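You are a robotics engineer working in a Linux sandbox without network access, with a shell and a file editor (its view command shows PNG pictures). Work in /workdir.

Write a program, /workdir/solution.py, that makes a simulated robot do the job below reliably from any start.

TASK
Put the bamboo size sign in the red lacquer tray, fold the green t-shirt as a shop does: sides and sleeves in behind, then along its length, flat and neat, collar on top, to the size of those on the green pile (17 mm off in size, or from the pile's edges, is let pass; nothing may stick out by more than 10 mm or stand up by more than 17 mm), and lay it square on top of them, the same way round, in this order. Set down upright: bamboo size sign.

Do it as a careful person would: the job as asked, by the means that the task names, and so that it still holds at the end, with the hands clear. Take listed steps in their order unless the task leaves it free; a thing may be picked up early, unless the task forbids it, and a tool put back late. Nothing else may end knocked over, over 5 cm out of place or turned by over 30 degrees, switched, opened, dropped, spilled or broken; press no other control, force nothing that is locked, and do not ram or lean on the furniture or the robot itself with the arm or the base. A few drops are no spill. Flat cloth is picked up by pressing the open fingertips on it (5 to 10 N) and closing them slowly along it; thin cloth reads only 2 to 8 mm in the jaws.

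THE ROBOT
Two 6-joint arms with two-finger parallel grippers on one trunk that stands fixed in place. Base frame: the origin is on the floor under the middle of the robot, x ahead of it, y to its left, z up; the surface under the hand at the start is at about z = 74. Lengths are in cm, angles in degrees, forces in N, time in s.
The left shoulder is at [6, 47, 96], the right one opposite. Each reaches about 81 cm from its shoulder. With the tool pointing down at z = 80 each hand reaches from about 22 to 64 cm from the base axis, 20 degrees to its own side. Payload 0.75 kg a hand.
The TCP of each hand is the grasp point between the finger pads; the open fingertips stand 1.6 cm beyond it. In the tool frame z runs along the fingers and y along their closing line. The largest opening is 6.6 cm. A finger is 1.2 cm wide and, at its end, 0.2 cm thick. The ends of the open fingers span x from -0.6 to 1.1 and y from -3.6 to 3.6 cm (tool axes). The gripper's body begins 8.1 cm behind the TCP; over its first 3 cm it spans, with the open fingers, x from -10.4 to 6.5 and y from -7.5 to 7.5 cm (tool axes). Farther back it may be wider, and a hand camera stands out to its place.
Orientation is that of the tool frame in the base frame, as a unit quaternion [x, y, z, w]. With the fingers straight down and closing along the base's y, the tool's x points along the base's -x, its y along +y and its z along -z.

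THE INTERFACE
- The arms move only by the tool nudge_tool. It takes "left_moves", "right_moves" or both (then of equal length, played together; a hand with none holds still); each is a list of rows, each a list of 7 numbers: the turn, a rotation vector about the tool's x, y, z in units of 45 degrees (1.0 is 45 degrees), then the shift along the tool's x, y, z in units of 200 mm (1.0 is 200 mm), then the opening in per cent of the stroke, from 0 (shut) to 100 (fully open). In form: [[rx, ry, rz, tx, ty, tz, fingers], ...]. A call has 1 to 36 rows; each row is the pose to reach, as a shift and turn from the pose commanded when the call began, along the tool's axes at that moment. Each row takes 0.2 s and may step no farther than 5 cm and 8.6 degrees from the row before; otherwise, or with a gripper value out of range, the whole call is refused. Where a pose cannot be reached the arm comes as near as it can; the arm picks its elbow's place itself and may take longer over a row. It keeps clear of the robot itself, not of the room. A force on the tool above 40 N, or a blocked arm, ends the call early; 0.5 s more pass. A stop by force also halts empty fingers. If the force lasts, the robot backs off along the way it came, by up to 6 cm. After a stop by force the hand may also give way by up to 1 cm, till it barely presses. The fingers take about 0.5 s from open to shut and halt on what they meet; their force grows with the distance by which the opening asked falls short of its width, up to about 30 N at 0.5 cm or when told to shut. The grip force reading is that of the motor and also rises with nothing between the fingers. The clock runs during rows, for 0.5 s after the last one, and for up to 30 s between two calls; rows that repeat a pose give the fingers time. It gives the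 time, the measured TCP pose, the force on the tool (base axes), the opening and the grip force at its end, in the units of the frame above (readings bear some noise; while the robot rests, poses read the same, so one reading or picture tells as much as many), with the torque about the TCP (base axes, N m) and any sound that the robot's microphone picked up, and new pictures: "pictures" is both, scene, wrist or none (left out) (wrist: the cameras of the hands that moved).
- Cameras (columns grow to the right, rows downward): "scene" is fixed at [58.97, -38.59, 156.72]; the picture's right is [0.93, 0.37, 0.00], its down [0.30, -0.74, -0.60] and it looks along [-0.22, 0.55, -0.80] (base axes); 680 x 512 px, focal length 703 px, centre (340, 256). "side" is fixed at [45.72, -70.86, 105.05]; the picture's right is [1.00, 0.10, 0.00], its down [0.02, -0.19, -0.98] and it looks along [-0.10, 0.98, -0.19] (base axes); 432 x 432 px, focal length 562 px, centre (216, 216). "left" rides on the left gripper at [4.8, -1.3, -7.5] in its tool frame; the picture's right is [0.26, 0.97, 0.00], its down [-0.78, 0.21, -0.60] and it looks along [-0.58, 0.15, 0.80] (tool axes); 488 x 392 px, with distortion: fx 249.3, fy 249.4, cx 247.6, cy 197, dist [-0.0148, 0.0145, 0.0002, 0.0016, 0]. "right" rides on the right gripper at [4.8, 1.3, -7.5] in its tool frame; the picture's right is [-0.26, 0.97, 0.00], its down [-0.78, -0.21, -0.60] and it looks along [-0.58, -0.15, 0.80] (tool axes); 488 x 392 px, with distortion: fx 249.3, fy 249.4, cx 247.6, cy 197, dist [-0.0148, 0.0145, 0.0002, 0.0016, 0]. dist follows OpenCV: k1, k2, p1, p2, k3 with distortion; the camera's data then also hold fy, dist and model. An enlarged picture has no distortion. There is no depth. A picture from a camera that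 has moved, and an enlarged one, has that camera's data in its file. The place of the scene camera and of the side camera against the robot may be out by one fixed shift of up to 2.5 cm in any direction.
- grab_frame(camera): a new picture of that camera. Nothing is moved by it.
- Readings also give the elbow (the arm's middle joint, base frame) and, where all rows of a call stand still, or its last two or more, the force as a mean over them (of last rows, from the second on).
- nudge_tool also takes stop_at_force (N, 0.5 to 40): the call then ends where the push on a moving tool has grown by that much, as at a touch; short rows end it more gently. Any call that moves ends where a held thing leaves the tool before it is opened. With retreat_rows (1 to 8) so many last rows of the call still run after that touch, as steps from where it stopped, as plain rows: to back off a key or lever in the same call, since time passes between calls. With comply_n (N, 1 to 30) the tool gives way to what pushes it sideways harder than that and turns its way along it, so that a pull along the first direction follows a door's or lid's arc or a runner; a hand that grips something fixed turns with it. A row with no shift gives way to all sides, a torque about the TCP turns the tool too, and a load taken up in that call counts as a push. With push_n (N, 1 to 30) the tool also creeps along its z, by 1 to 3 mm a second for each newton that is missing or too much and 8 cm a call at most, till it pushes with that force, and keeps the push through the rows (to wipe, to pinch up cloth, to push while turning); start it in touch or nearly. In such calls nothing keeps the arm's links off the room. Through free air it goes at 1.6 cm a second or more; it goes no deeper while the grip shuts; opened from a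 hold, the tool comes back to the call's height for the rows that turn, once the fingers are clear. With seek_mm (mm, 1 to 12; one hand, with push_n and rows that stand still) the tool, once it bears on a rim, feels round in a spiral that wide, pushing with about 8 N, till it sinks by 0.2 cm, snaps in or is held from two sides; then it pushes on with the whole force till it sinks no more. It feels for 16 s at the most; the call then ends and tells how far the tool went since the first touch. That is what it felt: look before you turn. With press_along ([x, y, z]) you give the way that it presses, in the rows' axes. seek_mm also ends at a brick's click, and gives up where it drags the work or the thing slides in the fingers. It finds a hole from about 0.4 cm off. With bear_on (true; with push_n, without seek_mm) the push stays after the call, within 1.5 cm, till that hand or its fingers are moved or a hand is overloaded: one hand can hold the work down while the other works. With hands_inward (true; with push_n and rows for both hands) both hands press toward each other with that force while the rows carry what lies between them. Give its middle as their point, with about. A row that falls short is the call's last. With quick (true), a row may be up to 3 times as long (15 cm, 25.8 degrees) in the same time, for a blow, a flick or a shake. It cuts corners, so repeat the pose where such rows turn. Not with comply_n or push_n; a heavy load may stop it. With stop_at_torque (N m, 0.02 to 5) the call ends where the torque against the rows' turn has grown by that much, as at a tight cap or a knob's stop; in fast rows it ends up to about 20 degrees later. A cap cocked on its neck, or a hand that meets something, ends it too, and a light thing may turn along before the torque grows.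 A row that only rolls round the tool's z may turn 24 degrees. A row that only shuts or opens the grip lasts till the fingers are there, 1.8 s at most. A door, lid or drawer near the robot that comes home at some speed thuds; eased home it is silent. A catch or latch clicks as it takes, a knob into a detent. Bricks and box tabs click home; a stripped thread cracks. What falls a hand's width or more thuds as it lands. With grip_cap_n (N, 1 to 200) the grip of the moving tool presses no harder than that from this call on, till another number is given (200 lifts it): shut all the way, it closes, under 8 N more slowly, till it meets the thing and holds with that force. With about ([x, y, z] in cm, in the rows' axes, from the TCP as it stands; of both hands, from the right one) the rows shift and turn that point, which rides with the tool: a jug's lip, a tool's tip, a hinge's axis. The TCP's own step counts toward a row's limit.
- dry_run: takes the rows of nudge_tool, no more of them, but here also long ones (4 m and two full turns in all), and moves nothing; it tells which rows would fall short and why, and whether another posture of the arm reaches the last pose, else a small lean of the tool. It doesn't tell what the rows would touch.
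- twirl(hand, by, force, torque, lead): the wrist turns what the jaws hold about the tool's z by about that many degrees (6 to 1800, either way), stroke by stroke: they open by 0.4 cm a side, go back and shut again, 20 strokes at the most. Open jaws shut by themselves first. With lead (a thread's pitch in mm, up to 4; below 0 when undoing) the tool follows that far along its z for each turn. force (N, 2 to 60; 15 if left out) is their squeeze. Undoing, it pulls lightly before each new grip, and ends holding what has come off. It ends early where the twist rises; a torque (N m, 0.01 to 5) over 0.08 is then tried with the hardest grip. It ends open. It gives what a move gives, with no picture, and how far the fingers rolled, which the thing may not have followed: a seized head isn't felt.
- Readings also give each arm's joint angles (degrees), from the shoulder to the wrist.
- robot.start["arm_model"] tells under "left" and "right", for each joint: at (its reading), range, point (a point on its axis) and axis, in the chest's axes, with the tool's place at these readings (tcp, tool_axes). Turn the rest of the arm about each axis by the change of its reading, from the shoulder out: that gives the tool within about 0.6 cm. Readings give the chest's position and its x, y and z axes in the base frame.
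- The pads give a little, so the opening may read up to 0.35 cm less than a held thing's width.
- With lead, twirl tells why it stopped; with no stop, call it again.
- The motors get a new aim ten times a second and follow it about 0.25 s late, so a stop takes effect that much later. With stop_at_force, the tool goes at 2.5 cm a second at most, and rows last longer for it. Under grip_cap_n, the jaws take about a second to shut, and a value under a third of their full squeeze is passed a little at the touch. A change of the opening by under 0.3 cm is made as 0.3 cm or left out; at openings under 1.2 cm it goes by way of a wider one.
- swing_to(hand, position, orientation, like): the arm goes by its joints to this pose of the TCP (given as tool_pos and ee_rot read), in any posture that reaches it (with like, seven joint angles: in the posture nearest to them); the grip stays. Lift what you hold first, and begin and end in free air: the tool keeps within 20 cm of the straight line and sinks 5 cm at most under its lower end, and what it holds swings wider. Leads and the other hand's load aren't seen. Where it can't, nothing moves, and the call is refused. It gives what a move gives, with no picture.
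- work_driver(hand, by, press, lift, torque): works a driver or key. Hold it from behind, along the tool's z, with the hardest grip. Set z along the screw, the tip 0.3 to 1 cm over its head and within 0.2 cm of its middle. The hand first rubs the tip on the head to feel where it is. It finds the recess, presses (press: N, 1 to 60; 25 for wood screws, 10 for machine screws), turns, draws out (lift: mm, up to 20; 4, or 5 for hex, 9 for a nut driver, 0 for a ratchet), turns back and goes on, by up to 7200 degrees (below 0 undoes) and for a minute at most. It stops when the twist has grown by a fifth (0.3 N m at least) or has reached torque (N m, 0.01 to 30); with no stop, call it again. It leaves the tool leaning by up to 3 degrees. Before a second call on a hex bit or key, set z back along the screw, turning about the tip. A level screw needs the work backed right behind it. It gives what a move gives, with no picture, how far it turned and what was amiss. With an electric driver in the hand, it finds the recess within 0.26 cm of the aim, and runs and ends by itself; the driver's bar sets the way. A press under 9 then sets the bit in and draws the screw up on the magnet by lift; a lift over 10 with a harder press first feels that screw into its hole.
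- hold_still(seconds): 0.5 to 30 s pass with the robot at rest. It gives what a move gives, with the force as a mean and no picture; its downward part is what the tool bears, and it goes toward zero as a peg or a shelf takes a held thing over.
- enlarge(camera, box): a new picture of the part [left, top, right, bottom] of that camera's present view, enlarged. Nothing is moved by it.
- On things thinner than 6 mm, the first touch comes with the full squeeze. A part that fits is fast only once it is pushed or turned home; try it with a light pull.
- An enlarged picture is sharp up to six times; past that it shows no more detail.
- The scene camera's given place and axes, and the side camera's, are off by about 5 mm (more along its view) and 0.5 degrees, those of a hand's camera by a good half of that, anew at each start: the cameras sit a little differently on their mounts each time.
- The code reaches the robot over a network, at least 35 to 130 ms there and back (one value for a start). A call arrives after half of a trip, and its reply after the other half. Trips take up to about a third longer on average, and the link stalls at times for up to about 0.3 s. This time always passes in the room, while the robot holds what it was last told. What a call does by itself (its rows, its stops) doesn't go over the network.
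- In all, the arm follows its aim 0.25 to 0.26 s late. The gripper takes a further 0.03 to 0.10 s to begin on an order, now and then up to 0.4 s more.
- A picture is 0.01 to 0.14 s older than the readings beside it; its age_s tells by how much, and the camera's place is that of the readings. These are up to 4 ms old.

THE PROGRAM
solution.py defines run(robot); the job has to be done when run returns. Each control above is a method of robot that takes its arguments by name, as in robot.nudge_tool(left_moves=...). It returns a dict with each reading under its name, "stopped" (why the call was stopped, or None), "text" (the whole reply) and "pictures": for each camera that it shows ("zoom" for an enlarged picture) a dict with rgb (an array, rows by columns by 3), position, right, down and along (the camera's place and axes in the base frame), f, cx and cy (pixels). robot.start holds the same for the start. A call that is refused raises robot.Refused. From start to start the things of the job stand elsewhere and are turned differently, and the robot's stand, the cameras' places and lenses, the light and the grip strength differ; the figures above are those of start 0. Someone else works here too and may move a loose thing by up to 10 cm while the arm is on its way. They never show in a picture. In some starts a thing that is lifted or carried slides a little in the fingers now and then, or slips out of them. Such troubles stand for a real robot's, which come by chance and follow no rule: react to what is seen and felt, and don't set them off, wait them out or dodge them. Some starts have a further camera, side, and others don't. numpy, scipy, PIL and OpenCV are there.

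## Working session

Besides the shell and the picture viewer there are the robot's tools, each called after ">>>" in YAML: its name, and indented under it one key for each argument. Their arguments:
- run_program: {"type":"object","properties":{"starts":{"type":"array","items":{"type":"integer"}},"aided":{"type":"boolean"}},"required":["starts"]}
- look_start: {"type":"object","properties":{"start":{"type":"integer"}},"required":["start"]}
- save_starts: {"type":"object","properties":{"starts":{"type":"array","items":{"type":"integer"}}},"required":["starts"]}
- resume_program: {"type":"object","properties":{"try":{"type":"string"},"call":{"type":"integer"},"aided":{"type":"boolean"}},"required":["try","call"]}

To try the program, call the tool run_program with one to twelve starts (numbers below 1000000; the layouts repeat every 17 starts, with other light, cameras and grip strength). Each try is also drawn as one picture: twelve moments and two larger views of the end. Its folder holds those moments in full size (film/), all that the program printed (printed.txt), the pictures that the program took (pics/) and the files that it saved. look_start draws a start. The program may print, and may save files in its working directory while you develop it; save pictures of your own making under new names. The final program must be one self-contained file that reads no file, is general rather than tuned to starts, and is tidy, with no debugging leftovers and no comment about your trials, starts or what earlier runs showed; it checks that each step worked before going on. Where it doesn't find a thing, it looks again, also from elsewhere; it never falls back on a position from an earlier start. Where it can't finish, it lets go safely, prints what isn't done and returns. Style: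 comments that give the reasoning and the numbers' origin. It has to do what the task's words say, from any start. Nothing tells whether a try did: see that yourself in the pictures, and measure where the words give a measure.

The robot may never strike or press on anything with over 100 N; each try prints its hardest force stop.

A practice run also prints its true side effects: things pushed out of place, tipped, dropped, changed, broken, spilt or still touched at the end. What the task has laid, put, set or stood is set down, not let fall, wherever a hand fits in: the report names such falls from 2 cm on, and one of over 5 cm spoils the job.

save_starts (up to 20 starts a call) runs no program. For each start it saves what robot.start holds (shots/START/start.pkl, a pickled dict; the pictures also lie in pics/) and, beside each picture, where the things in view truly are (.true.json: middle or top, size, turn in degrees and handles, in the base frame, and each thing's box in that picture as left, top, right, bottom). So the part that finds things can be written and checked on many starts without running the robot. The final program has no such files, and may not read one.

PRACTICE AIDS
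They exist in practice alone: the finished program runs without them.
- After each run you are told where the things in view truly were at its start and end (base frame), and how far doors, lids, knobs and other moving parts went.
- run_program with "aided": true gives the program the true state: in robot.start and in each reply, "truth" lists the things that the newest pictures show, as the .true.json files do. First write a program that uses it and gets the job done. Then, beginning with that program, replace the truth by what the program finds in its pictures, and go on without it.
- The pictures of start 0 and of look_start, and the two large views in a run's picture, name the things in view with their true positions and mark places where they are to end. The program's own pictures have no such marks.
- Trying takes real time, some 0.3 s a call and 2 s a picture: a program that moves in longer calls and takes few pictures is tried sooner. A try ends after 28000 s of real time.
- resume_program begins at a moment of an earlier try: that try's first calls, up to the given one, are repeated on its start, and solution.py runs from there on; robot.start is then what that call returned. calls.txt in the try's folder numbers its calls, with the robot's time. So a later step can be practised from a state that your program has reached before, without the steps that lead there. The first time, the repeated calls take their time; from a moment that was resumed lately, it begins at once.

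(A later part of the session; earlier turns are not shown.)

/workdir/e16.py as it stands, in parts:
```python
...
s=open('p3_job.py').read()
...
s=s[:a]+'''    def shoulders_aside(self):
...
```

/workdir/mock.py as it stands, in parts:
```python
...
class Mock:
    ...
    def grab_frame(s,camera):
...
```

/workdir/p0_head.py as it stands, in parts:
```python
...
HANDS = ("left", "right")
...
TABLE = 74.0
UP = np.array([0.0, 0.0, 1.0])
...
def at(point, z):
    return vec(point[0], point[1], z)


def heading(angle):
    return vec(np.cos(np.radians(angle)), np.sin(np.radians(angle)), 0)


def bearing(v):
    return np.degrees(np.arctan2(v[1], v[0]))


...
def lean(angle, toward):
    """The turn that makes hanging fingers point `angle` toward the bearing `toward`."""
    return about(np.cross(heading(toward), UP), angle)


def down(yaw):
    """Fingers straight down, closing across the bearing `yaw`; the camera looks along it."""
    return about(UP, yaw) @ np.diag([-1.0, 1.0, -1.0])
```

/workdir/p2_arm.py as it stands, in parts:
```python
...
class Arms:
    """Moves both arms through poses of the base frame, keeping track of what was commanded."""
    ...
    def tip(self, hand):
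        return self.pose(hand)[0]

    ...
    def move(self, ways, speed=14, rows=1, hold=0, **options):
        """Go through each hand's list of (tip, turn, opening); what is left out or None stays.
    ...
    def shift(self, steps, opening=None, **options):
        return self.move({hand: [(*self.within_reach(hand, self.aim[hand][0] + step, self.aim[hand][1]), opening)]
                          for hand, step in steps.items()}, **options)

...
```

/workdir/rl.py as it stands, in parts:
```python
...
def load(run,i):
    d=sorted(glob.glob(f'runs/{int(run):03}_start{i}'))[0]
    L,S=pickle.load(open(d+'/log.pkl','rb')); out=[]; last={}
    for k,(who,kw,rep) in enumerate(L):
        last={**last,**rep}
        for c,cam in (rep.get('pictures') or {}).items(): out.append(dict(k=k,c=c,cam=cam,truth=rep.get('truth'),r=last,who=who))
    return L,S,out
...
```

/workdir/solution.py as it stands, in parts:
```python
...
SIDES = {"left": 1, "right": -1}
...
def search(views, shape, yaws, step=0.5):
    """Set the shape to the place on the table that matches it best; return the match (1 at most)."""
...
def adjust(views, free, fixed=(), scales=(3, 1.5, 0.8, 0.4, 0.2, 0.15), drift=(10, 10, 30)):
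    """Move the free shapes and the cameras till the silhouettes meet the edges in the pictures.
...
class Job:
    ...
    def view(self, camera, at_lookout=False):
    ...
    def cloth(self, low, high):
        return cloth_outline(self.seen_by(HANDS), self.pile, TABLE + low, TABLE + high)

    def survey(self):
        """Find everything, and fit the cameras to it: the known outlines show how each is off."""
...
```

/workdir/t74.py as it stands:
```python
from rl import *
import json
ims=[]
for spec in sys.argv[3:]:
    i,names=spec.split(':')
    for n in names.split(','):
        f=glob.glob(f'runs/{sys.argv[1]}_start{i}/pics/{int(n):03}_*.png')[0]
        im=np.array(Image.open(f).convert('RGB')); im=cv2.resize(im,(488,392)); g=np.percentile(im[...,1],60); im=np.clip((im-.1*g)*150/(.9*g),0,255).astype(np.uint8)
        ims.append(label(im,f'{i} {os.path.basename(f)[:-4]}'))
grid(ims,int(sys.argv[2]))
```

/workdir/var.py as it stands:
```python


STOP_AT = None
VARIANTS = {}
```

View /workdir/v/a.jpg

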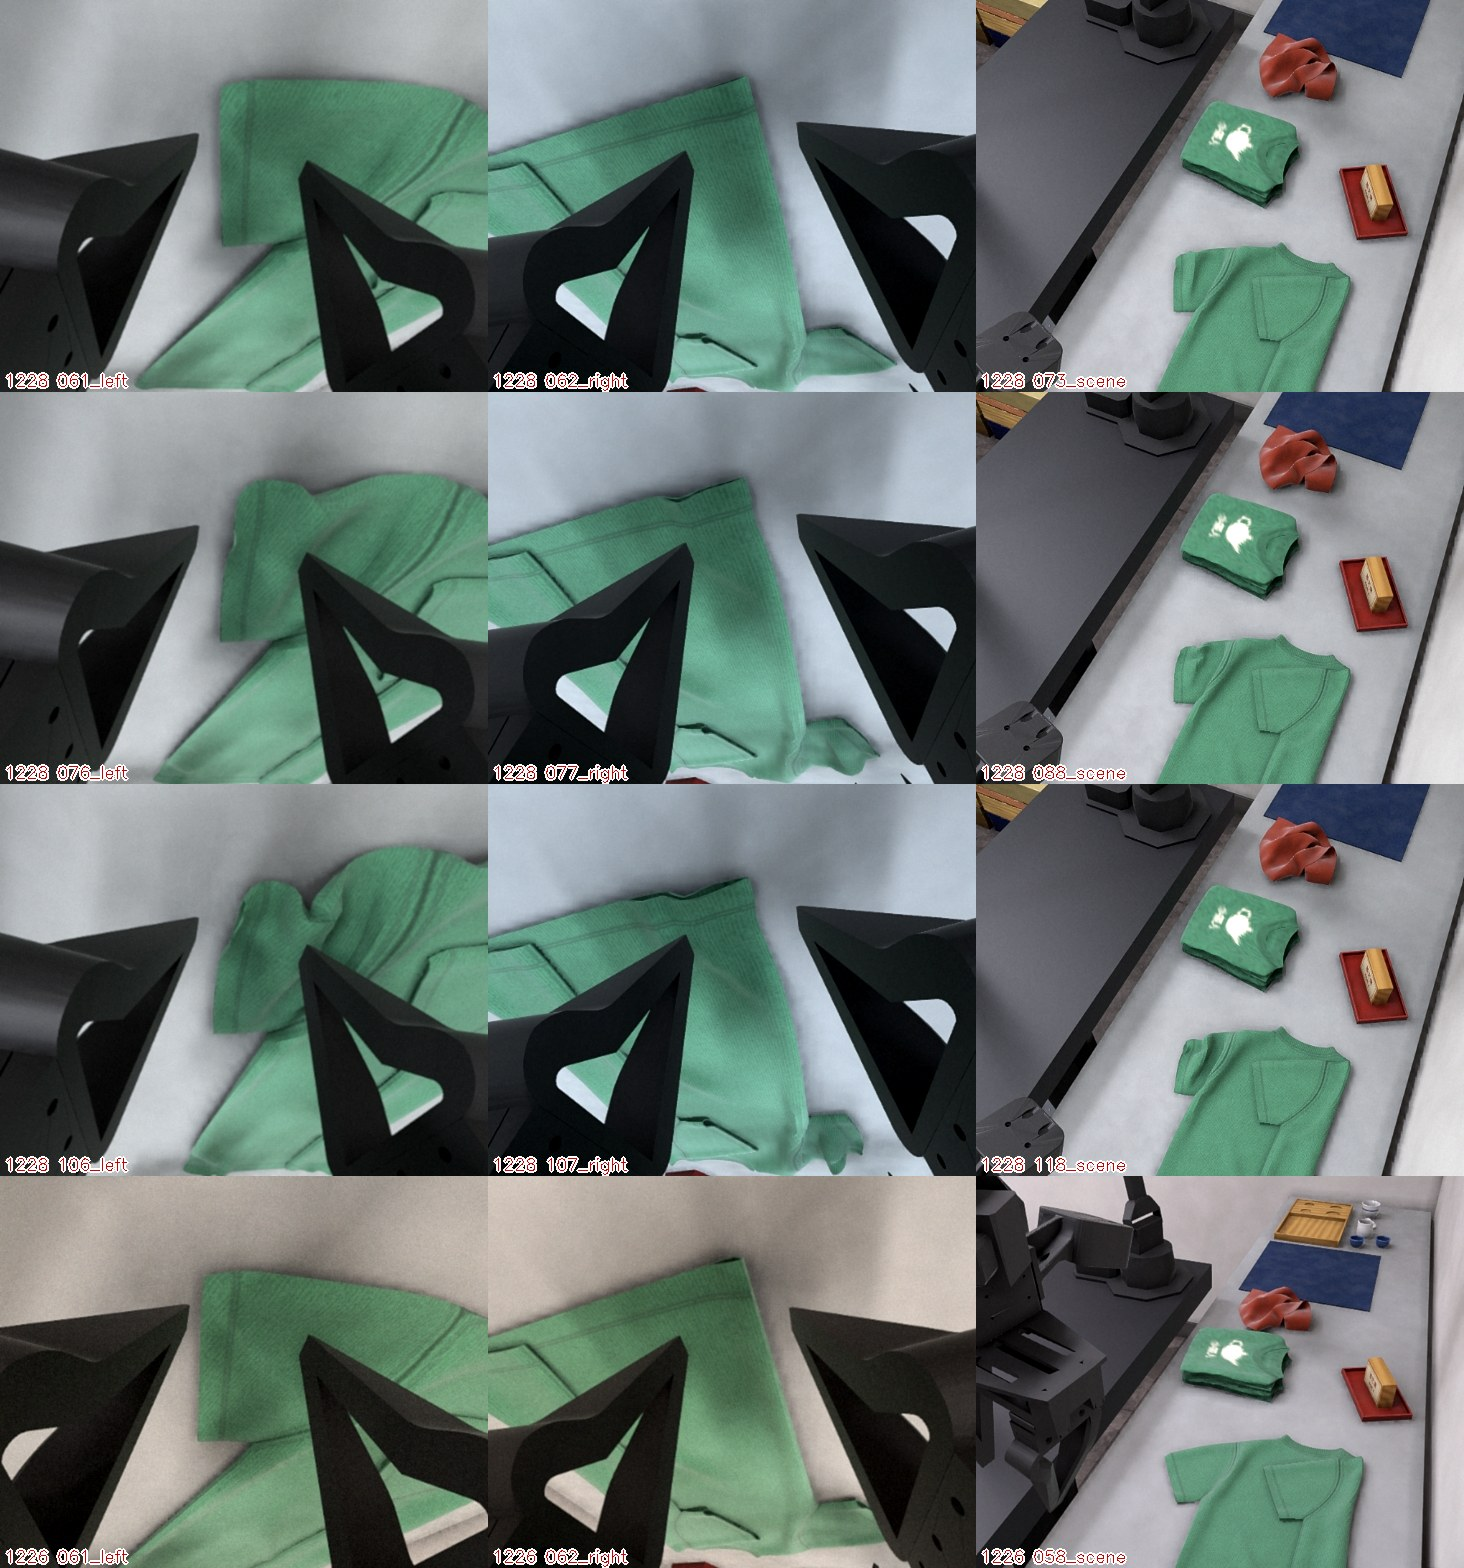

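```bash
cd /workdir && paste <(sed -n 66,100p runs/028_start1229/calls.txt) <(sed -n 66,100p runs/028_start1226/calls.txt); cat build.sh; sed -n '/^class Arms/,$p' p2*.py | head -190
```

```text
66 89.3 s grab_frame	66 80.5 s grab_frame
67 91.7 s nudge_tool	67 82.7 s nudge_tool
68 93.1 s nudge_tool	68 84.1 s nudge_tool
69 93.2 s grab_frame	69 84.1 s grab_frame
70 93.3 s grab_frame	70 84.2 s grab_frame
71 95.6 s nudge_tool	71 86.4 s nudge_tool
72 101.5 s nudge_tool	72 92.2 s nudge_tool
73 102.5 s nudge_tool	73 93.2 s nudge_tool
74 105.1 s nudge_tool	74 95.8 s nudge_tool
75 106.0 s swing_to	75 95.8 s grab_frame
76 106.1 s grab_frame	76 95.9 s grab_frame
77 106.3 s grab_frame	77 95.9 s grab_frame
78 106.4 s grab_frame	78 98.5 s nudge_tool
79 109.1 s nudge_tool	79 99.9 s nudge_tool
80 110.7 s nudge_tool	80 100.0 s grab_frame
81 110.8 s grab_frame	81 100.0 s grab_frame
82 110.9 s grab_frame	82 102.5 s nudge_tool
83 113.4 s nudge_tool	83 104.2 s nudge_tool
84 115.7 s nudge_tool	84 105.0 s nudge_tool
85 116.6 s nudge_tool	85 107.0 s nudge_tool
86 118.8 s nudge_tool	86 108.1 s nudge_tool
87 120.3 s nudge_tool	87 110.9 s nudge_tool
88 123.3 s nudge_tool	88 111.0 s grab_frame
89 123.5 s grab_frame	89 111.1 s grab_frame
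90 123.6 s grab_frame	90 111.1 s grab_frame
91 123.7 s grab_frame	91 113.4 s nudge_tool
92 126.0 s nudge_tool	92 115.0 s nudge_tool
93 127.8 s nudge_tool	93 120.5 s nudge_tool
94 128.8 s nudge_tool	94 121.5 s nudge_tool
95 129.9 s nudge_tool	95 122.7 s nudge_tool
96 131.1 s nudge_tool	96 123.8 s nudge_tool
97 132.3 s nudge_tool	97 126.8 s nudge_tool
98 135.3 s nudge_tool	98 126.9 s grab_frame
99 136.3 s swing_to	99 126.9 s grab_frame
100 136.4 s grab_frame	100 127.0 s grab_frame
cat p0_head.py p1_vis.py p2_arm.py p3_job.py dev.py var.py > solution.py
class Arms:
    """Moves both arms through poses of the base frame, keeping track of what was commanded."""

    def __init__(self, robot):
        self.robot, self.readings = robot, robot.start
        self.aim = {hand: self.pose(hand) for hand in HANDS}
        self.opening = {hand: self.width(hand) for hand in HANDS}
        self.wall = np.inf  # the x that the hands' bodies stay short of

    def pose(self, hand):
        turn = Rotation.from_quat(self.readings[hand + "_ee_rot"]).as_matrix()
        return vec(*self.readings[hand + "_tool_pos"]) + FINGERTIP * turn[:, 2], turn

    def tip(self, hand):
        return self.pose(hand)[0]

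    def width(self, hand):
        return self.readings[hand + "_width"]

    def lag(self, hand):
        """How far the soft arm rests from its aim."""
        return self.aim[hand][0] - self.tip(hand)

    def within_reach(self, hand, tip, turn):
        """The pose, with the fingers leant as far as it takes to get there and to keep off the wall."""
        away = bearing(tip - SHOULDER[hand])
        # Fingers that dip by less than 25 degrees would line up with the forearm, and the wrist would flip.
        turn = max((lean(angle, away) @ turn for angle in range(0, 61, 2)),
                   key=lambda t: (t[2, 2] < -0.42, min(spare_reach(hand, tip, t), 1.5)))
        return tip, min((lean(angle, 0) @ turn for angle in range(0, 41, 2)),
                        key=lambda t: max(tip[0] + max(BODY @ t[0]), self.wall))

    def move(self, ways, speed=14, rows=1, hold=0, **options):
        """Go through each hand's list of (tip, turn, opening); what is left out or None stays.

        Each leg takes at least `rows` rows, and the last pose is kept for `hold` more.
        Returns whether the end was reached."""
        most_turn = 22 if options.get("quick") else 8  # degrees a row, under the limits 25.8 and 8.6
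        paths = {hand: [(*self.aim[hand], self.opening[hand])] for hand in ways}
        for leg in zip(*ways.values()):
            ends = {hand: [old if new is None else new for old, new in zip(paths[hand][-1], (*goal, None, None))]
                    for hand, goal in zip(ways, leg)}
            twists = {hand: Rotation.from_matrix(paths[hand][-1][1].T @ ends[hand][1]).as_rotvec() for hand in ways}
            count = int(np.ceil(max(rows, *(np.linalg.norm(ends[h][0] - paths[h][-1][0]) / (0.2 * speed) for h in ways),
                                    *(np.degrees(np.linalg.norm(twists[h])) / most_turn for h in ways))))
            for hand, (end, _, final) in ends.items():
                tip, turn, opening = paths[hand][-1]
                for t in np.arange(1, count + 1) / count:
                    # The fingers shut by degrees but open at once: small steps open are slow.
                    paths[hand].append((tip + t * (end - tip), turn @ cv2.Rodrigues(t * twists[hand])[0],
                                        max(final, opening + t * (final - opening))))
        paths = {hand: path[1:] + path[-1:] * hold for hand, path in paths.items()}
        length = len(next(iter(paths.values())))
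        return all(self.send({hand: path[k:k + 36] for hand, path in paths.items()}, options)
                   for k in range(0, length, 36))

    def send(self, paths, options):
        moves = {}
        for hand, path in paths.items():
            start, axes = self.aim[hand]
            moves[hand + "_moves"] = [
                [*(Rotation.from_matrix(axes.T @ turn).as_rotvec(degrees=True) / 45).tolist(),
                 *(axes.T @ (tip - start - FINGERTIP * (turn[:, 2] - axes[:, 2])) / 20).tolist(),
                 float(np.clip(100 * opening / STROKE, 0, 100))] for tip, turn, opening in path]
        reply = self.robot.nudge_tool(**moves, **options)
        self.readings = {**self.readings, **reply}
        arrived = not reply["stopped"] and "out of reach" not in reply["text"]
        for hand, path in paths.items():
            tip, turn, self.opening[hand] = path[-1]
            if not arrived:
                tip, turn = self.pose(hand)
            elif "push_n" in options:
                # Pressing has moved the aim; the arm gives about 1.1 mm a newton.
                tip = tip + turn[:, 2] * (self.tip(hand)[2] - 0.11 * options["push_n"] - tip[2]) / turn[2, 2]
            self.aim[hand] = tip, turn
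        expect(not reply["stopped"] or "left the tool" in reply["stopped"], "a hand has met something", Missed)
        return arrived

    def reach(self, ways, **options):
        """Go through (tip, turn) poses, leaning the fingers where a place is too far."""
        return self.move({hand: [self.within_reach(hand, *pose) for pose in way] for hand, way in ways.items()}, **options)

    def travel(self, ways, **options):
        """Go fast through free air. The wrists roll by way of straight ahead, where they have no stop."""
        def halfway(start, end):
            yaws = [bearing(-turn[:, 0]) for turn in (start[1], end[1])]
            turned = about(UP, (yaws[1] - yaws[0]) / 2)
            between = Rotation.from_matrix([turned @ start[1], turned.T @ end[1]]).mean()
            return (start[0] + end[0]) / 2, between.as_matrix(), *end[2:]

        return self.move({hand: [halfway(self.aim[hand], way[0]), *way] for hand, way in ways.items()},
                         speed=45, quick=True, **options)

    def shift(self, steps, opening=None, **options):
        return self.move({hand: [(*self.within_reach(hand, self.aim[hand][0] + step, self.aim[hand][1]), opening)]
                          for hand, step in steps.items()}, **options)

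    def settle(self, hand, tip, turn):
        """Go to a pose by the joints, which also makes the commanded pose known again."""
        reply = self.robot.swing_to(hand=hand, position=(tip - FINGERTIP * turn[:, 2]).tolist(),
                                    orientation=Rotation.from_matrix(turn).as_quat().tolist(),
                                    like=self.robot.start[hand + "_joint angles"])
        self.readings = {**self.readings, **reply}
        self.aim[hand] = tip, turn
```

```bash
cd /workdir && sed -n 112,124p runs/028_start1237/calls.txt; cat p0_head.py p1_vis.py p2_arm.py > solution.py; cat >> solution.py <<'EOF'


def run(robot):
    arms = Arms(robot)
    def show(t):
        r = arms.readings
        print(t, *[(h, arms.tip(h).round(2).tolist(), r[h + "_width"], r[h + "_gripper_force"], r[h + "_force"]) for h in HANDS], r.get("stopped"))
    show("start")
    for h in HANDS:
        robot.grab_frame(camera=h)
    arms.shift(dict.fromkeys(HANDS, 1.2 * UP), 0, hold=3)
    show("lifted")
    for h in HANDS:
        robot.grab_frame(camera=h)
EOF
```

```text
112 138.4 s grab_frame
113 138.5 s grab_frame
114 140.3 s nudge_tool
115 141.6 s nudge_tool
116 141.7 s grab_frame
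117 141.7 s grab_frame
118 144.3 s nudge_tool
119 146.6 s nudge_tool
120 147.3 s nudge_tool
121 148.3 s nudge_tool
122 149.6 s nudge_tool
123 150.8 s nudge_tool
124 153.7 s nudge_tool
```

>>> resume_program:
  try: "028_start1228"
  call: 57

```text
start 1228: the program ran to its end; ended at 71 s after 5 calls; force stops 0; side effects: ts tee is still touched; picture: runs/029_start1228/film.png
truly, at the start (base frame, cm): bamboo size sign middle [33.1, 30.3, 80.9], turned -85.0 degrees; red lacquer tray top [62.0, 31.5, 74.5], turned -59.0 degrees; green t-shirt middle [47.4, -6.9, 74.2], its own corners (two of the hem, then the upper outer ends) [[26.2, 12.2, 74.2], [22.6, -20.9, 74.2], [56.1, -33.2, 74.3], [61.3, 16.9, 74.2]], the middle of its top edge [67.6, -9.1, 74.2], 100% lying open; folded green t-shirt middle [33.4, 30.6, 77.1], turned -89.0 degrees; folded green t-shirt middle [34.5, 29.9, 75.0], turned -91.0 degrees; tea towel middle [37.4, 58.1, 75.4], its own corners [[40.0, 56.5, 74.1], [45.5, 52.7, 74.1], [32.6, 50.9, 74.1], [26.9, 67.8, 74.7]], 37% lying open; lacquer tray middle [62.0, 31.5, 74.6], turned -59.0 degrees
truly, at the end (base frame, cm): bamboo size sign middle [62.0, 31.8, 77.2], turned -58.0 degrees; red lacquer tray top [62.0, 31.5, 74.5], turned -59.0 degrees; green t-shirt middle [52.1, -5.6, 74.5], its own corners (two of the hem, then the upper outer ends) [[55.8, -27.7, 74.7], [43.3, -29.4, 74.2], [32.7, 5.3, 74.1], [47.5, 7.0, 74.6]], the middle of its top edge [53.8, 14.2, 74.2], 72% lying open; folded green t-shirt middle [34.5, 29.9, 75.0], turned -91.0 degrees; folded green t-shirt middle [33.4, 30.6, 77.1], turned -89.0 degrees; lacquer tray middle [62.0, 31.5, 74.6], turned -59.0 degrees
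start ('left', [32.93, 2.06, 74.12], 0.2, 32.8, [-5.4, 5.1, 6.9]) ('right', [43.13, -26.83, 74.23], 0.0, 7.9, [-5.1, -2.1, 5.2]) None
lifted ('left', [33.04, 2.49, 74.18], 0.2, 32.9, [1.5, -4.4, 0.0]) ('right', [42.82, -27.1, 74.37], 0.0, 8.2, [1.1, 1.2, -4.1]) None
```

```bash
cd /workdir; ls runs/029_start1228/pics | grep png; python3 t74.py 029 2 1228:$(ls runs/029_start1228/pics | grep png | grep -v ^000 | cut -c1-3 | tr '\n' ',' | sed 's/,$//')
```

```text
070_left.png
071_right.png
073_left.png
074_right.png
```

View /workdir/v/a.jpg

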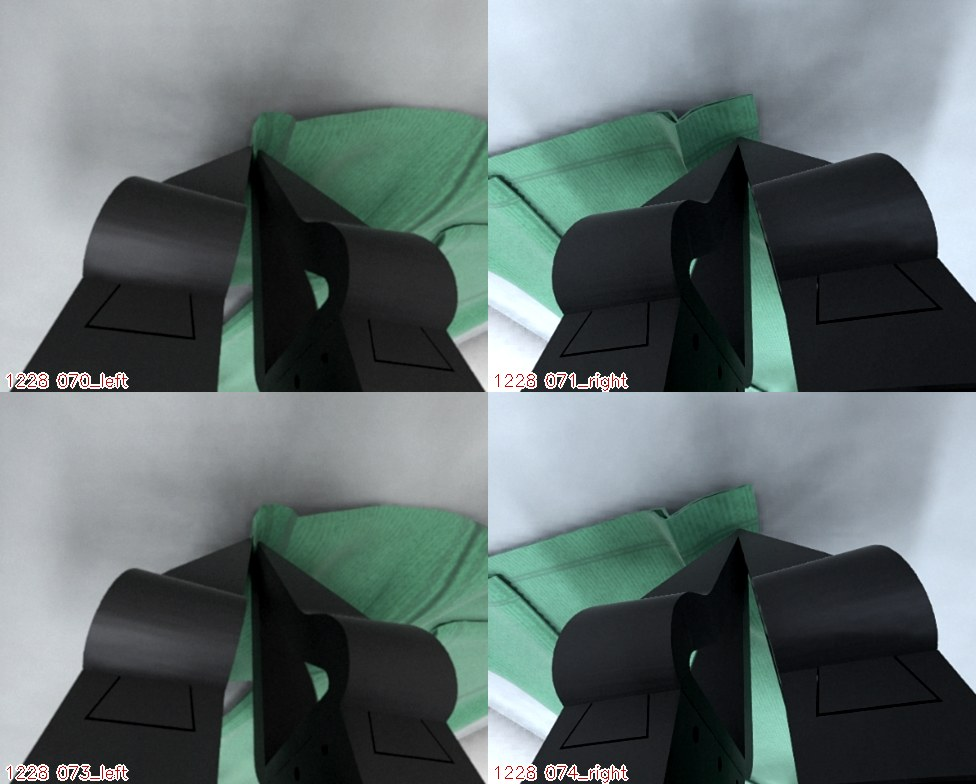

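```bash
cd /workdir && cp old/final_028.py solution.py; cat > replay.py <<'EOF'
"""Replays the perception of a final-file run from its pictures: python3 replay.py RUN starts"""
import sys,glob,json,importlib.util,numpy as np
from PIL import Image
from scipy.spatial.transform import Rotation
np.set_printoptions(suppress=True,precision=2,linewidth=200)
def one(a):
    run,i=a
    d=f'runs/{run:03}_start{i}'; sp=importlib.util.spec_from_file_location('s',d+'/solution.py'); s=importlib.util.module_from_spec(sp); sp.loader.exec_module(s)
    def pic(f):
        c=json.load(open(f[:-3]+'json')); c={k:np.array(v) if isinstance(v,list) else v for k,v in c.items()}; c['rgb']=np.array(Image.open(f).convert('RGB')); return c
    F={c:sorted(glob.glob(f'{d}/pics/*_{c}.png')) for c in s.CAMERAS}; num=lambda f:int(f.split('/')[-1][:3])
    class R:
        cur={}
        def grab_frame(self,camera): return {'pictures':{camera:self.cur[camera]}}
    class A:
        def __init__(self,r): self.w=3; self.p={}
        def pose(self,h): return self.p[h]
        def tip(self,h): return self.p[h][0]
        def width(self,h): return self.w
    s.Arms=A; r=R(); job=s.Job(r)
    def show(k):
        n=num(F['right'][k])
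        for c,m in (('left',n-1),('right',n),('scene',n+1)):
            f=[f for f in F[c] if num(f)==m]
            if not f: continue
            p=r.cur[c]=pic(f[0])
            if c!='scene':
                g=s.SIDES[c]; M=np.array([[.26*g,.97,0],[-.78,.21*g,-.6],[-.58,.15*g,.8]]).T
                T=Rotation.from_matrix(np.array([p['right'],p['down'],p['along']]).T@M.T).as_matrix()
                job.arms.p[c]=(p['position']-T@(4.8,-1.3*g,-7.5)+s.FINGERTIP*T[:,2],T)
    def look(k): show(k); job.views={c:job.view(c,at_lookout=True) for c in s.CAMERAS}
    job.look=lambda:look(1); job.survey(); out=[i]
    show(4); job.arms.w=0; [job.view(h) for h in s.HANDS]; job.arms.w=3; job.tries=1
    look(7); o=job.cloth(.3,.4); show(8)
    for h in s.HANDS:
        v=job.view(h); s.adjust([v],[],[o,*job.pile],s.CLOSE); out+=[h,v.error]
    return out
if __name__=='__main__':
    from multiprocessing import Pool
    run=int(sys.argv[1]); S=list(map(int,sys.argv[2:])) or sorted(int(d.split('start')[-1]) for d in glob.glob(f'runs/{run:03}_start*'))
    for o in Pool(2).map(one,[(run,i) for i in S]): print(*o)
EOF
python3 replay.py 28; cat > t77.py <<'EOF'
import re,glob,numpy as np
np.set_printoptions(suppress=True,linewidth=200,precision=2)
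for st in ('fold_second_side','fold_in_half','lay_on_pile'):
  R=[]
  for f in sorted(glob.glob('runs/02[0-5]_start*/log.txt')+glob.glob('runs/01[89]_start*/log.txt')):
    txt=open(f).read(); m=re.search(rf'== {st}(.*?)\n== ',txt,re.S)
    if not m: continue
    L=m[1].split('\n'); A=lambda l:[np.array(eval(x)) for x in re.findall(r'\[.*?\]',l)]; e={}
    for k,l in enumerate(L):
        if l.startswith('  # hand error'): e[l.split()[3]]=A(l)[0]
        if 'clamp.shut' in l and 'clamp.shut' in L[k-1]:
            w=list(map(float,re.findall(r'w=([\d.]+)',l))); R.append([int(f[5:8]),int(f.split('start')[1].split('/')[0]),*e['left'][3:5],w[0],*e['right'][3:5],w[1]])
  R=np.array(R); print(st,len(R),R.mean(0),R.std(0)); print('left thin\n',R[np.argsort(R[:,4])][:7]); print('right thin\n',R[np.argsort(R[:,7])][:5]); o=np.argsort(R[:,6]); print('right pitch\n',R[np.r_[o[:5],o[-4:]]]); print(np.corrcoef(R[:,2:].T)[[2,5]])
EOF
python3 t77.py; grep -n "^def lean" -A4 p*.py
```

```text
1224 left [ 0.2  -0.13  0.36  0.11 -0.63  2.44] right [ 0.13  0.22  0.11 -0.32  1.02  0.3 ]
1226 left [ 0.71  1.13 -0.35  1.42  1.49  4.14] right [ 0.06  0.17  0.03  0.83  0.31 -3.3 ]
1227 left [ 0.06 -0.86  0.2   1.45 -1.03 -5.28] right [ 0.02 -0.89 -0.14 -0.12  1.71 -1.86]
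1228 left [0.73 0.31 0.12 1.95 0.68 0.21] right [-0.05 -0.25  0.18  0.23  0.42 -0.97]
1229 left [0.07 0.12 0.12 0.6  0.23 0.31] right [-0.03 -0.13 -0.05  0.2   0.25  0.88]
1231 left [ 0.36 -0.9   0.26  2.02 -1.3  -2.48] right [-0.25  0.36  0.4   1.41 -1.21 -0.33]
1232 left [-0.59 -0.49 -0.04 -2.04 -0.01  1.73] right [ 0.09  0.38  0.05  0.74 -0.19 -2.09]
1234 left [-0.02 -0.01  0.41 -0.06 -0.24 -0.85] right [ 0.35  0.34  0.09 -0.4  -0.41  3.7 ]
1236 left [-0.25 -0.22  0.18 -1.4  -0.36  2.64] right [-0.2   0.07 -0.37 -2.44 -0.39  0.84]
1237 left [ 0.03 -1.1   0.09 -2.88 -1.08  2.4 ] right [ 0.3  -0.19  0.02 -1.48  0.24  3.7 ]
1238 left [-0.15 -0.04  0.39  0.53 -0.02 -1.88] right [-0.1  -0.26 -0.08 -0.66  0.23 -1.3 ]
1240 left [ 0.86 -0.23 -0.55  1.45  0.08 -5.1 ] right [0.43 0.18 0.22 1.21 0.2  0.79]
fold_second_side 96 [ 21.54 618.48   0.37  -0.27   0.25   0.09   0.28   0.21] [  2.32 197.11   1.37   0.64   0.09   0.92   0.9    0.04]
left thin
 [[ 22.   714.    -0.04  -0.3    0.17  -0.22   0.04   0.21]
 [ 21.   619.     1.21  -1.61   0.17   1.3   -1.43   0.2 ]
 [ 25.   619.     1.17  -1.53   0.17   0.29  -1.38   0.2 ]
 [ 22.   729.     1.96   0.11   0.18  -0.27   0.13   0.22]
 [ 23.   830.     1.23   0.2    0.18  -0.24   0.85   0.21]
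 [ 25.   211.     1.86  -0.64   0.18   1.41  -1.22   0.21]
 [ 21.   626.     0.21  -0.09   0.19  -0.79  -0.29   0.22]]
right thin
 [[ 24.   717.     1.09  -1.47   0.23  -0.1    2.95   0.  ]
 [ 24.   717.     1.08  -1.38   0.22  -0.21   2.6    0.  ]
 [ 24.   717.     1.21  -1.83   0.2   -0.18   2.68   0.  ]
 [ 23.   720.     0.96  -0.13   0.2    0.35   1.     0.18]
 [ 23.   823.     1.7   -0.58   0.21   1.66  -0.91   0.18]]
right pitch
 [[ 25.   925.     1.93  -1.18   0.25   0.84  -1.53   0.23]
 [ 21.   619.     1.21  -1.61   0.17   1.3   -1.43   0.2 ]
 [ 25.   823.     2.08  -0.66   0.22   0.5   -1.41   0.2 ]
 [ 25.   619.     1.17  -1.53   0.17   0.29  -1.38   0.2 ]
 [ 24.   925.     1.87  -1.47   0.2    0.79  -1.29   0.2 ]
 [ 23.   717.     1.18  -1.24   0.21   0.12   2.35   0.2 ]
 [ 24.   717.     1.08  -1.38   0.22  -0.21   2.6    0.  ]
 [ 24.   717.     1.21  -1.83   0.2   -0.18   2.68   0.  ]
 [ 24.   717.     1.09  -1.47   0.23  -0.1    2.95   0.  ]]
[[-0.17  0.18  1.    0.28  0.02  0.07]
 [-0.13  0.32  0.07  0.   -0.38  1.  ]]
fold_in_half 93 [ 21.46 615.3   -0.11  -0.27   0.46   0.11  -0.19   0.47] [  2.31 199.45   0.56   0.41   0.19   0.43   0.5    0.18]
left thin
 [[ 23.   717.     0.67  -0.92   0.2    0.42   1.06   0.35]
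 [ 23.   818.    -0.48   0.69   0.26   0.47  -0.47   0.39]
 [ 23.   821.     0.07  -0.06   0.26   0.56  -0.08   0.73]
 [ 23.   827.    -0.18  -0.68   0.27   0.38  -0.31   0.29]
 [ 23.   830.    -0.12  -0.23   0.27  -0.04  -0.09   0.33]
 [ 24.   920.    -0.45   0.52   0.28   0.38  -0.51   0.43]
 [ 18.   312.    -0.22   0.22   0.28   0.49   0.12   0.42]]
right thin
 [[ 23.   832.    -0.05  -0.21   0.33   0.73  -0.42   0.24]
 [ 20.   513.     0.8   -0.96   0.36   0.42   0.85   0.27]
 [ 23.   722.    -0.66  -0.72   0.3    0.48  -0.55   0.27]
 [ 19.   424.     0.02   0.09   0.38   0.67  -0.29   0.27]
 [ 25.   411.     0.66  -0.9    0.3    0.24   1.14   0.28]]
right pitch
 [[ 25.   925.     0.72  -0.51   0.65   0.    -1.07   0.3 ]
 [ 24.   925.     0.85  -0.42   0.4    0.04  -1.05   0.85]
 [ 20.   517.     0.61  -0.64   0.8    0.08  -0.99   0.3 ]
 [ 21.   619.     0.61  -0.61   0.37  -0.03  -0.94   0.61]
 [ 25.   517.     0.75  -0.51   0.57   0.05  -0.92   0.61]
 [ 23.   819.     0.57  -0.78   0.56   0.09   1.14   0.32]
 [ 25.   411.     0.66  -0.9    0.3    0.24   1.14   0.28]
 [ 19.   411.     0.55  -0.93   0.51   0.36   1.16   0.35]
 [ 25.   819.     0.67  -0.78   0.48   0.12   1.17   0.36]]
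[[ 0.33  0.02  1.   -0.34 -0.22  0.17]
 [ 0.09  0.26  0.17 -0.29 -0.24  1.  ]]
lay_on_pile 97 [ 21.56 622.85   0.01  -0.37   0.77  -0.08  -0.06   0.82] [  2.31 199.38   1.13   0.55   0.09   0.43   0.72   0.07]
left thin
 [[ 24.   922.     2.    -0.17   0.41  -0.18   0.37   1.08]
 [ 24.   722.    -2.11  -0.25   0.46   0.25  -0.5    0.81]
 [ 24.   722.    -2.39  -0.28   0.46   0.27  -0.46   0.81]
 [ 23.   827.     0.64  -1.24   0.47  -0.04  -0.12   0.86]
 [ 24.   722.    -2.01  -0.23   0.51   0.22  -0.6    0.78]
 [ 24.   926.    -2.28  -0.39   0.62   0.39  -0.25   0.81]
 [ 23.   827.     0.28  -1.     0.65   0.38  -0.43   0.76]]
right thin
 [[ 25.   411.     1.02  -1.19   0.69   0.32   1.3    0.69]
 [ 23.   823.     1.62  -0.5    0.8    0.18  -0.96   0.69]
 [ 19.   409.    -0.84  -0.91   0.85   0.4   -0.61   0.7 ]
 [ 24.   930.    -0.63  -0.2    0.7   -0.62  -0.32   0.7 ]
 [ 24.   918.     0.17  -0.34   0.86  -0.35   0.01   0.7 ]]
right pitch
 [[ 20.   517.     1.44  -1.08   0.8    0.14  -1.91   0.87]
 [ 25.   517.     1.61  -1.02   0.76   0.07  -1.49   0.76]
 [ 25.   823.     1.37  -0.78   0.83   0.05  -1.47   0.76]
 [ 24.   925.     1.76  -0.72   0.8    0.12  -1.33   0.8 ]
 [ 18.   313.     1.76  -0.24   0.99  -0.07  -1.31   0.8 ]
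 [ 20.   516.    -0.5    0.59   0.82   0.3    1.52   0.86]
 [ 19.   411.     1.02  -1.     0.74  -0.57   1.65   0.81]
 [ 23.   819.     1.    -1.52   0.72   0.15   1.68   0.88]
 [ 25.   819.     1.07  -0.79   0.68  -0.03   1.82   0.8 ]]
[[ 0.19  0.13  1.   -0.15 -0.03 -0.06]
 [ 0.    0.09 -0.06 -0.02  0.05  1.  ]]
p0_head.py:71:def lean(angle, toward):
p0_head.py-72-    """The turn that makes hanging fingers point `angle` toward the bearing `toward`."""
p0_head.py-73-    return about(np.cross(heading(toward), UP), angle)
p0_head.py-74-
p0_head.py-75-
```

```bash
cd /workdir && for n in 018 019 020 021 022 023 024 025 026; do echo $n $(grep -h "self.clamp(edges" old/p3_job_$n.py) $(grep -h "over, depth =" old/p3_job_$n.py); done; diff <(sed -n '/def clamp(/,/def clamp_far/p' old/p3_job_024.py) <(sed -n '/def clamp(/,/def clamp_far/p' p3_job.py); for i in runs/025_start* runs/024_start717; do echo $i; sed -n '/== fold_second_side/,/== turn_strip/p' $i/log.txt | grep -E "error right|clamp.hover t|press|shut" | head -4| sed 's/| l [^|]*|/|/' | cut -c1-130; done
```

```text
018 offsets = self.clamp(edges, self.cloth(0.3, 0.4), depth, step=0.65, most=8) over, depth = heading(axis - 90), 2.4
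019 offsets = self.clamp(edges, self.cloth(0.3, 0.4), depth, step=0.65, most=8) over, depth = heading(axis - 90), 2.4
020 offsets = self.clamp(edges, self.cloth(0.3, 0.4), depth, step=0.65, most=8) over, depth = heading(axis - 90), 2.4
021 offsets = self.clamp(edges, self.cloth(0.3, 0.4), depth, step=0.65, most=8) over, depth = heading(axis - 90), 2.4
022 offsets = self.clamp(edges, self.cloth(0.3, 0.4), depth, step=0.65, most=8) over, depth = heading(axis - 90), 2.4
023 offsets = self.clamp(edges, self.cloth(0.3, 0.4), depth, step=0.65, most=8) over, depth = heading(axis - 90), 2.4
024 offsets = self.clamp(edges, self.cloth(0.3, 0.4), depth, step=0.65, most=8) over, depth = heading(axis - 90), 2.4
025 offsets = self.clamp(edges, self.cloth(0.3, 0.4), depth, step=0.65, most=8) over, depth = heading(axis - 90), 2.4
026 offsets = self.clamp(edges, self.cloth(0.3, 0.4), depth, step=0.65, most=8) over, depth = heading(axis - 90), 2.4
31c31
<     def clamp_far_end(self, outline, turns, half, depth, **options):
---
>     def clamp_far_end(self, outline, turns, half, depth, to_right=0, **options):
runs/025_start211
[53] fold_second_side.clamp.hover t=64.9 | r [37.7, -27.6, 77.4] F=[2, 0, 2] w=4.6 g=0
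  # hand error right [-0.48, 0.22, 0.24, 1.41, -1.22, 0.28] [0.0] 306.0
[56] clamp.press.shift t=67.5 | r [37.8, -27.8, 74.3] F=[-5, -3, 11] w=4.63 g=1
[57] fold_second_side.clamp.shut t=69.3 | r [40.5, -27.7, 74.1] F=[-5, -1, 4] w=0.21 g=24
runs/025_start411
[53] fold_second_side.clamp.hover t=70.6 | r [39.7, -27.3, 77.3] F=[1, 0, 3] w=4.62 g=0
  # hand error right [-0.18, -0.97, -0.2, -0.23, 1.84, -2.21] [0.0] 263.0
[56] clamp.press.shift t=73.2 | r [39.3, -26.8, 74.3] F=[-6, -5, 13] w=4.67 g=1
[57] fold_second_side.clamp.shut t=75.0 | r [41.8, -26.3, 74.3] F=[-6, -3, 8] w=0.23 g=33
runs/025_start517
[53] fold_second_side.clamp.hover t=68.1 | r [38.5, -26.5, 77.4] F=[1, 1, 2] w=4.6 g=0
  # hand error right [-0.28, 0.42, 0.16, 0.26, -0.56, -0.34] [0.0] 298.0
[56] clamp.press.shift t=70.9 | r [38.5, -27.2, 74.3] F=[-4, -2, 11] w=4.64 g=1
[57] fold_second_side.clamp.shut t=73.2 | r [41.1, -27.2, 74.0] F=[-4, -3, 5] w=0.19 g=33
runs/025_start619
[53] fold_second_side.clamp.hover t=69.0 | r [39.8, -27.9, 77.3] F=[1, -1, 2] w=4.59 g=0
  # hand error right [0.01, -0.1, 0.26, 0.29, -1.38, -0.3] [0.1] 309.0
[56] clamp.press.shift t=71.6 | r [39.5, -28.0, 74.4] F=[-5, -3, 15] w=4.62 g=1
[57] fold_second_side.clamp.shut t=73.5 | r [41.9, -27.8, 74.3] F=[-5, -2, 5] w=0.2 g=29
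runs/025_start717
[53] fold_second_side.clamp.hover t=65.5 | r [41.5, -28.0, 77.5] F=[2, 0, 2] w=4.55 g=0
  # hand error right [0.34, -0.82, -0.08, -0.37, 1.86, -1.66] [0.0] 253.0
[56] clamp.press.shift t=68.0 | r [40.9, -27.4, 74.3] F=[-1, -2, 8] w=4.58 g=0
[57] fold_second_side.clamp.shut t=70.3 | r [43.3, -26.8, 74.3] F=[-7, -2, 10] w=0.23 g=28
runs/025_start722
[60] fold_second_side.clamp.hover t=79.9 | r [40.4, -27.2, 77.7] F=[1, 0, 3] w=4.59 g=0
  # hand error right [0.13, 0.22, 0.15, 1.34, 0.39, -2.22] [0.0] 317.0
[63] clamp.press.shift t=82.5 | r [39.7, -27.2, 74.3] F=[0, 0, 6] w=4.62 g=1
[64] fold_second_side.clamp.shut t=84.3 | r [42.0, -26.9, 74.1] F=[-6, -3, 6] w=0.24 g=33
runs/025_start724
[53] fold_second_side.clamp.hover t=76.7 | r [40.0, -26.7, 77.3] F=[1, 1, 3] w=4.6 g=0
  # hand error right [0.5, 0.3, 0.11, -0.88, -0.92, 3.29] [0.0] 319.0
[56] clamp.press.shift t=79.3 | r [39.2, -27.3, 74.4] F=[-4, -2, 13] w=4.63 g=1
[57] fold_second_side.clamp.shut t=81.2 | r [41.7, -27.2, 74.2] F=[-6, -2, 7] w=0.21 g=33
runs/025_start819
[53] fold_second_side.clamp.hover t=68.1 | r [40.2, -28.7, 77.2] F=[1, 0, 3] w=4.6 g=0
  # hand error right [-0.22, -1.16, -0.22, -0.23, 2.16, -1.78] [0.0] 268.0
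[56] clamp.press.shift t=70.6 | r [39.6, -27.9, 74.3] F=[-5, -2, 7] w=4.64 g=1
[57] fold_second_side.clamp.shut t=72.4 | r [42.3, -27.1, 74.4] F=[-5, -2, 8] w=0.24 g=27
runs/025_start823
[53] fold_second_side.clamp.hover t=69.6 | r [37.9, -26.6, 77.5] F=[0, 0, 2] w=4.58 g=0
  # hand error right [-0.33, 0.15, 0.12, 0.5, -1.41, -0.5] [0.15] 306.0
[56] clamp.press.shift t=72.1 | r [37.9, -27.1, 74.4] F=[-4, -2, 11] w=4.62 g=1
[57] fold_second_side.clamp.shut t=74.4 | r [40.4, -27.1, 74.1] F=[-5, -2, 6] w=0.2 g=28
runs/025_start922
[53] fold_second_side.clamp.hover t=67.1 | r [40.1, -26.8, 77.6] F=[1, 0, 2] w=4.64 g=0
  # hand error right [-0.05, -0.08, -0.09, -0.31, 0.27, -1.55] [0.0] 310.0
[56] clamp.press.shift t=69.8 | r [39.6, -26.9, 74.4] F=[-3, -2, 7] w=4.67 g=1
[57] fold_second_side.clamp.shut t=71.7 | r [42.0, -26.4, 74.2] F=[-5, -2, 5] w=0.22 g=19
runs/025_start925
[53] fold_second_side.clamp.hover t=72.5 | r [40.6, -27.6, 77.3] F=[1, 0, 3] w=4.65 g=0
  # hand error right [0.17, 0.22, 0.31, 0.84, -1.53, -0.01] [0.0] 304.0
[56] clamp.press.shift t=75.2 | r [39.8, -28.0, 74.4] F=[-4, -2, 12] w=4.67 g=1
[57] fold_second_side.clamp.shut t=77.1 | r [42.2, -27.9, 74.3] F=[-5, -1, 2] w=0.23 g=19
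runs/025_start926
[53] fold_second_side.clamp.hover t=68.3 | r [40.2, -28.9, 77.5] F=[1, -1, 3] w=4.6 g=0
  # hand error right [0.25, 0.09, 0.03, 1.12, 0.37, -1.43] [0.0] 310.0
[56] clamp.press.shift t=70.8 | r [39.7, -29.2, 74.3] F=[-3, -3, 8] w=4.6 g=0
[57] fold_second_side.clamp.shut t=72.6 | r [41.8, -28.9, 74.2] F=[-5, -1, 2] w=0.21 g=24
runs/024_start717
[59] fold_second_side.clamp.hover t=74.3 | r [43.2, -25.3, 77.3] F=[2, 0, 3] w=4.59 g=0
  # hand error right [0.38, -0.72, -0.25, -0.13, 2.61, -1.92] [0.0] 236.0
[62] clamp.press.shift t=76.9 | r [42.4, -25.0, 74.3] F=[-3, -3, 11] w=4.62 g=1
[63] fold_second_side.clamp.shut t=78.2 STOP=stopped in row 4 (right hand): the force on the tool passed its limit at 40 N (the re
```

```bash
cd /workdir && python3 t74.py 028 3 1237:133,134,126,153,154,146,173,174,166; cat > probe.py <<'EOF'


def run(robot):
    arms = Arms(robot)
    h = "right"
    def show(t):
        r = arms.readings
        print(t, arms.tip(h).round(2).tolist(), r[h + "_width"], r[h + "_gripper_force"], r[h + "_force"], np.degrees(np.arcsin(arms.pose(h)[1][:2, 2])).round(1))
    show("start")
    tip0, turn0 = arms.pose(h)
    yaw = bearing(-turn0[:, 0]); out = yaw + 90
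    edge = at(tip0, TABLE) + 2.6 * heading(out)
    for step, most, force, depth, rows in VARIANTS:
        opening = depth + 2.2
        def pose(share):
            half = opening * (1 - share) / 2
            angle = min(np.arctan2(step, 2 * half), np.radians(most))
            return at(edge + (half * np.cos(angle) - depth) * heading(out), TABLE + half * np.sin(angle)), lean(np.degrees(angle), out + 180) @ down(yaw)
        arms.move({h: [(None, None, 2.5)]})
        arms.shift({h: 3.5 * UP})
        g = pose(0)
        arms.move({h: [(g[0] + 2.5 * UP, g[1], opening)]}, hold=1)
        f = g[1][:, 2]
        arms.shift({h: at(g[0] - arms.tip(h) + 1.2 * f / f[2], -1.8)}, rows=2, hold=3 + force, push_n=force)
        show("pressed"); robot.grab_frame(camera=h)
        start = arms.aim[h][0] - g[0] - 0.5 * heading(out)
        arms.move({h: [(start + pose(s)[0], pose(s)[1], opening * (1 - s)) for s in np.arange(1, 7) / 6]}, rows=rows, push_n=force)
        show(("shut", step, most, force, depth, rows)); robot.grab_frame(camera=h)
        if arms.width(h) > 0.1:
            break
EOF
cat p0_head.py p1_vis.py p2_arm.py probe.py > solution.py; echo "VARIANTS = [(0.65, 8, 4, 2.4, 1), (0.4, 5, 4, 2.4, 1), (0.9, 11, 4, 2.4, 1), (0.65, 8, 7, 2.4, 1)]" >> solution.py
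```

```text
(no output)
```

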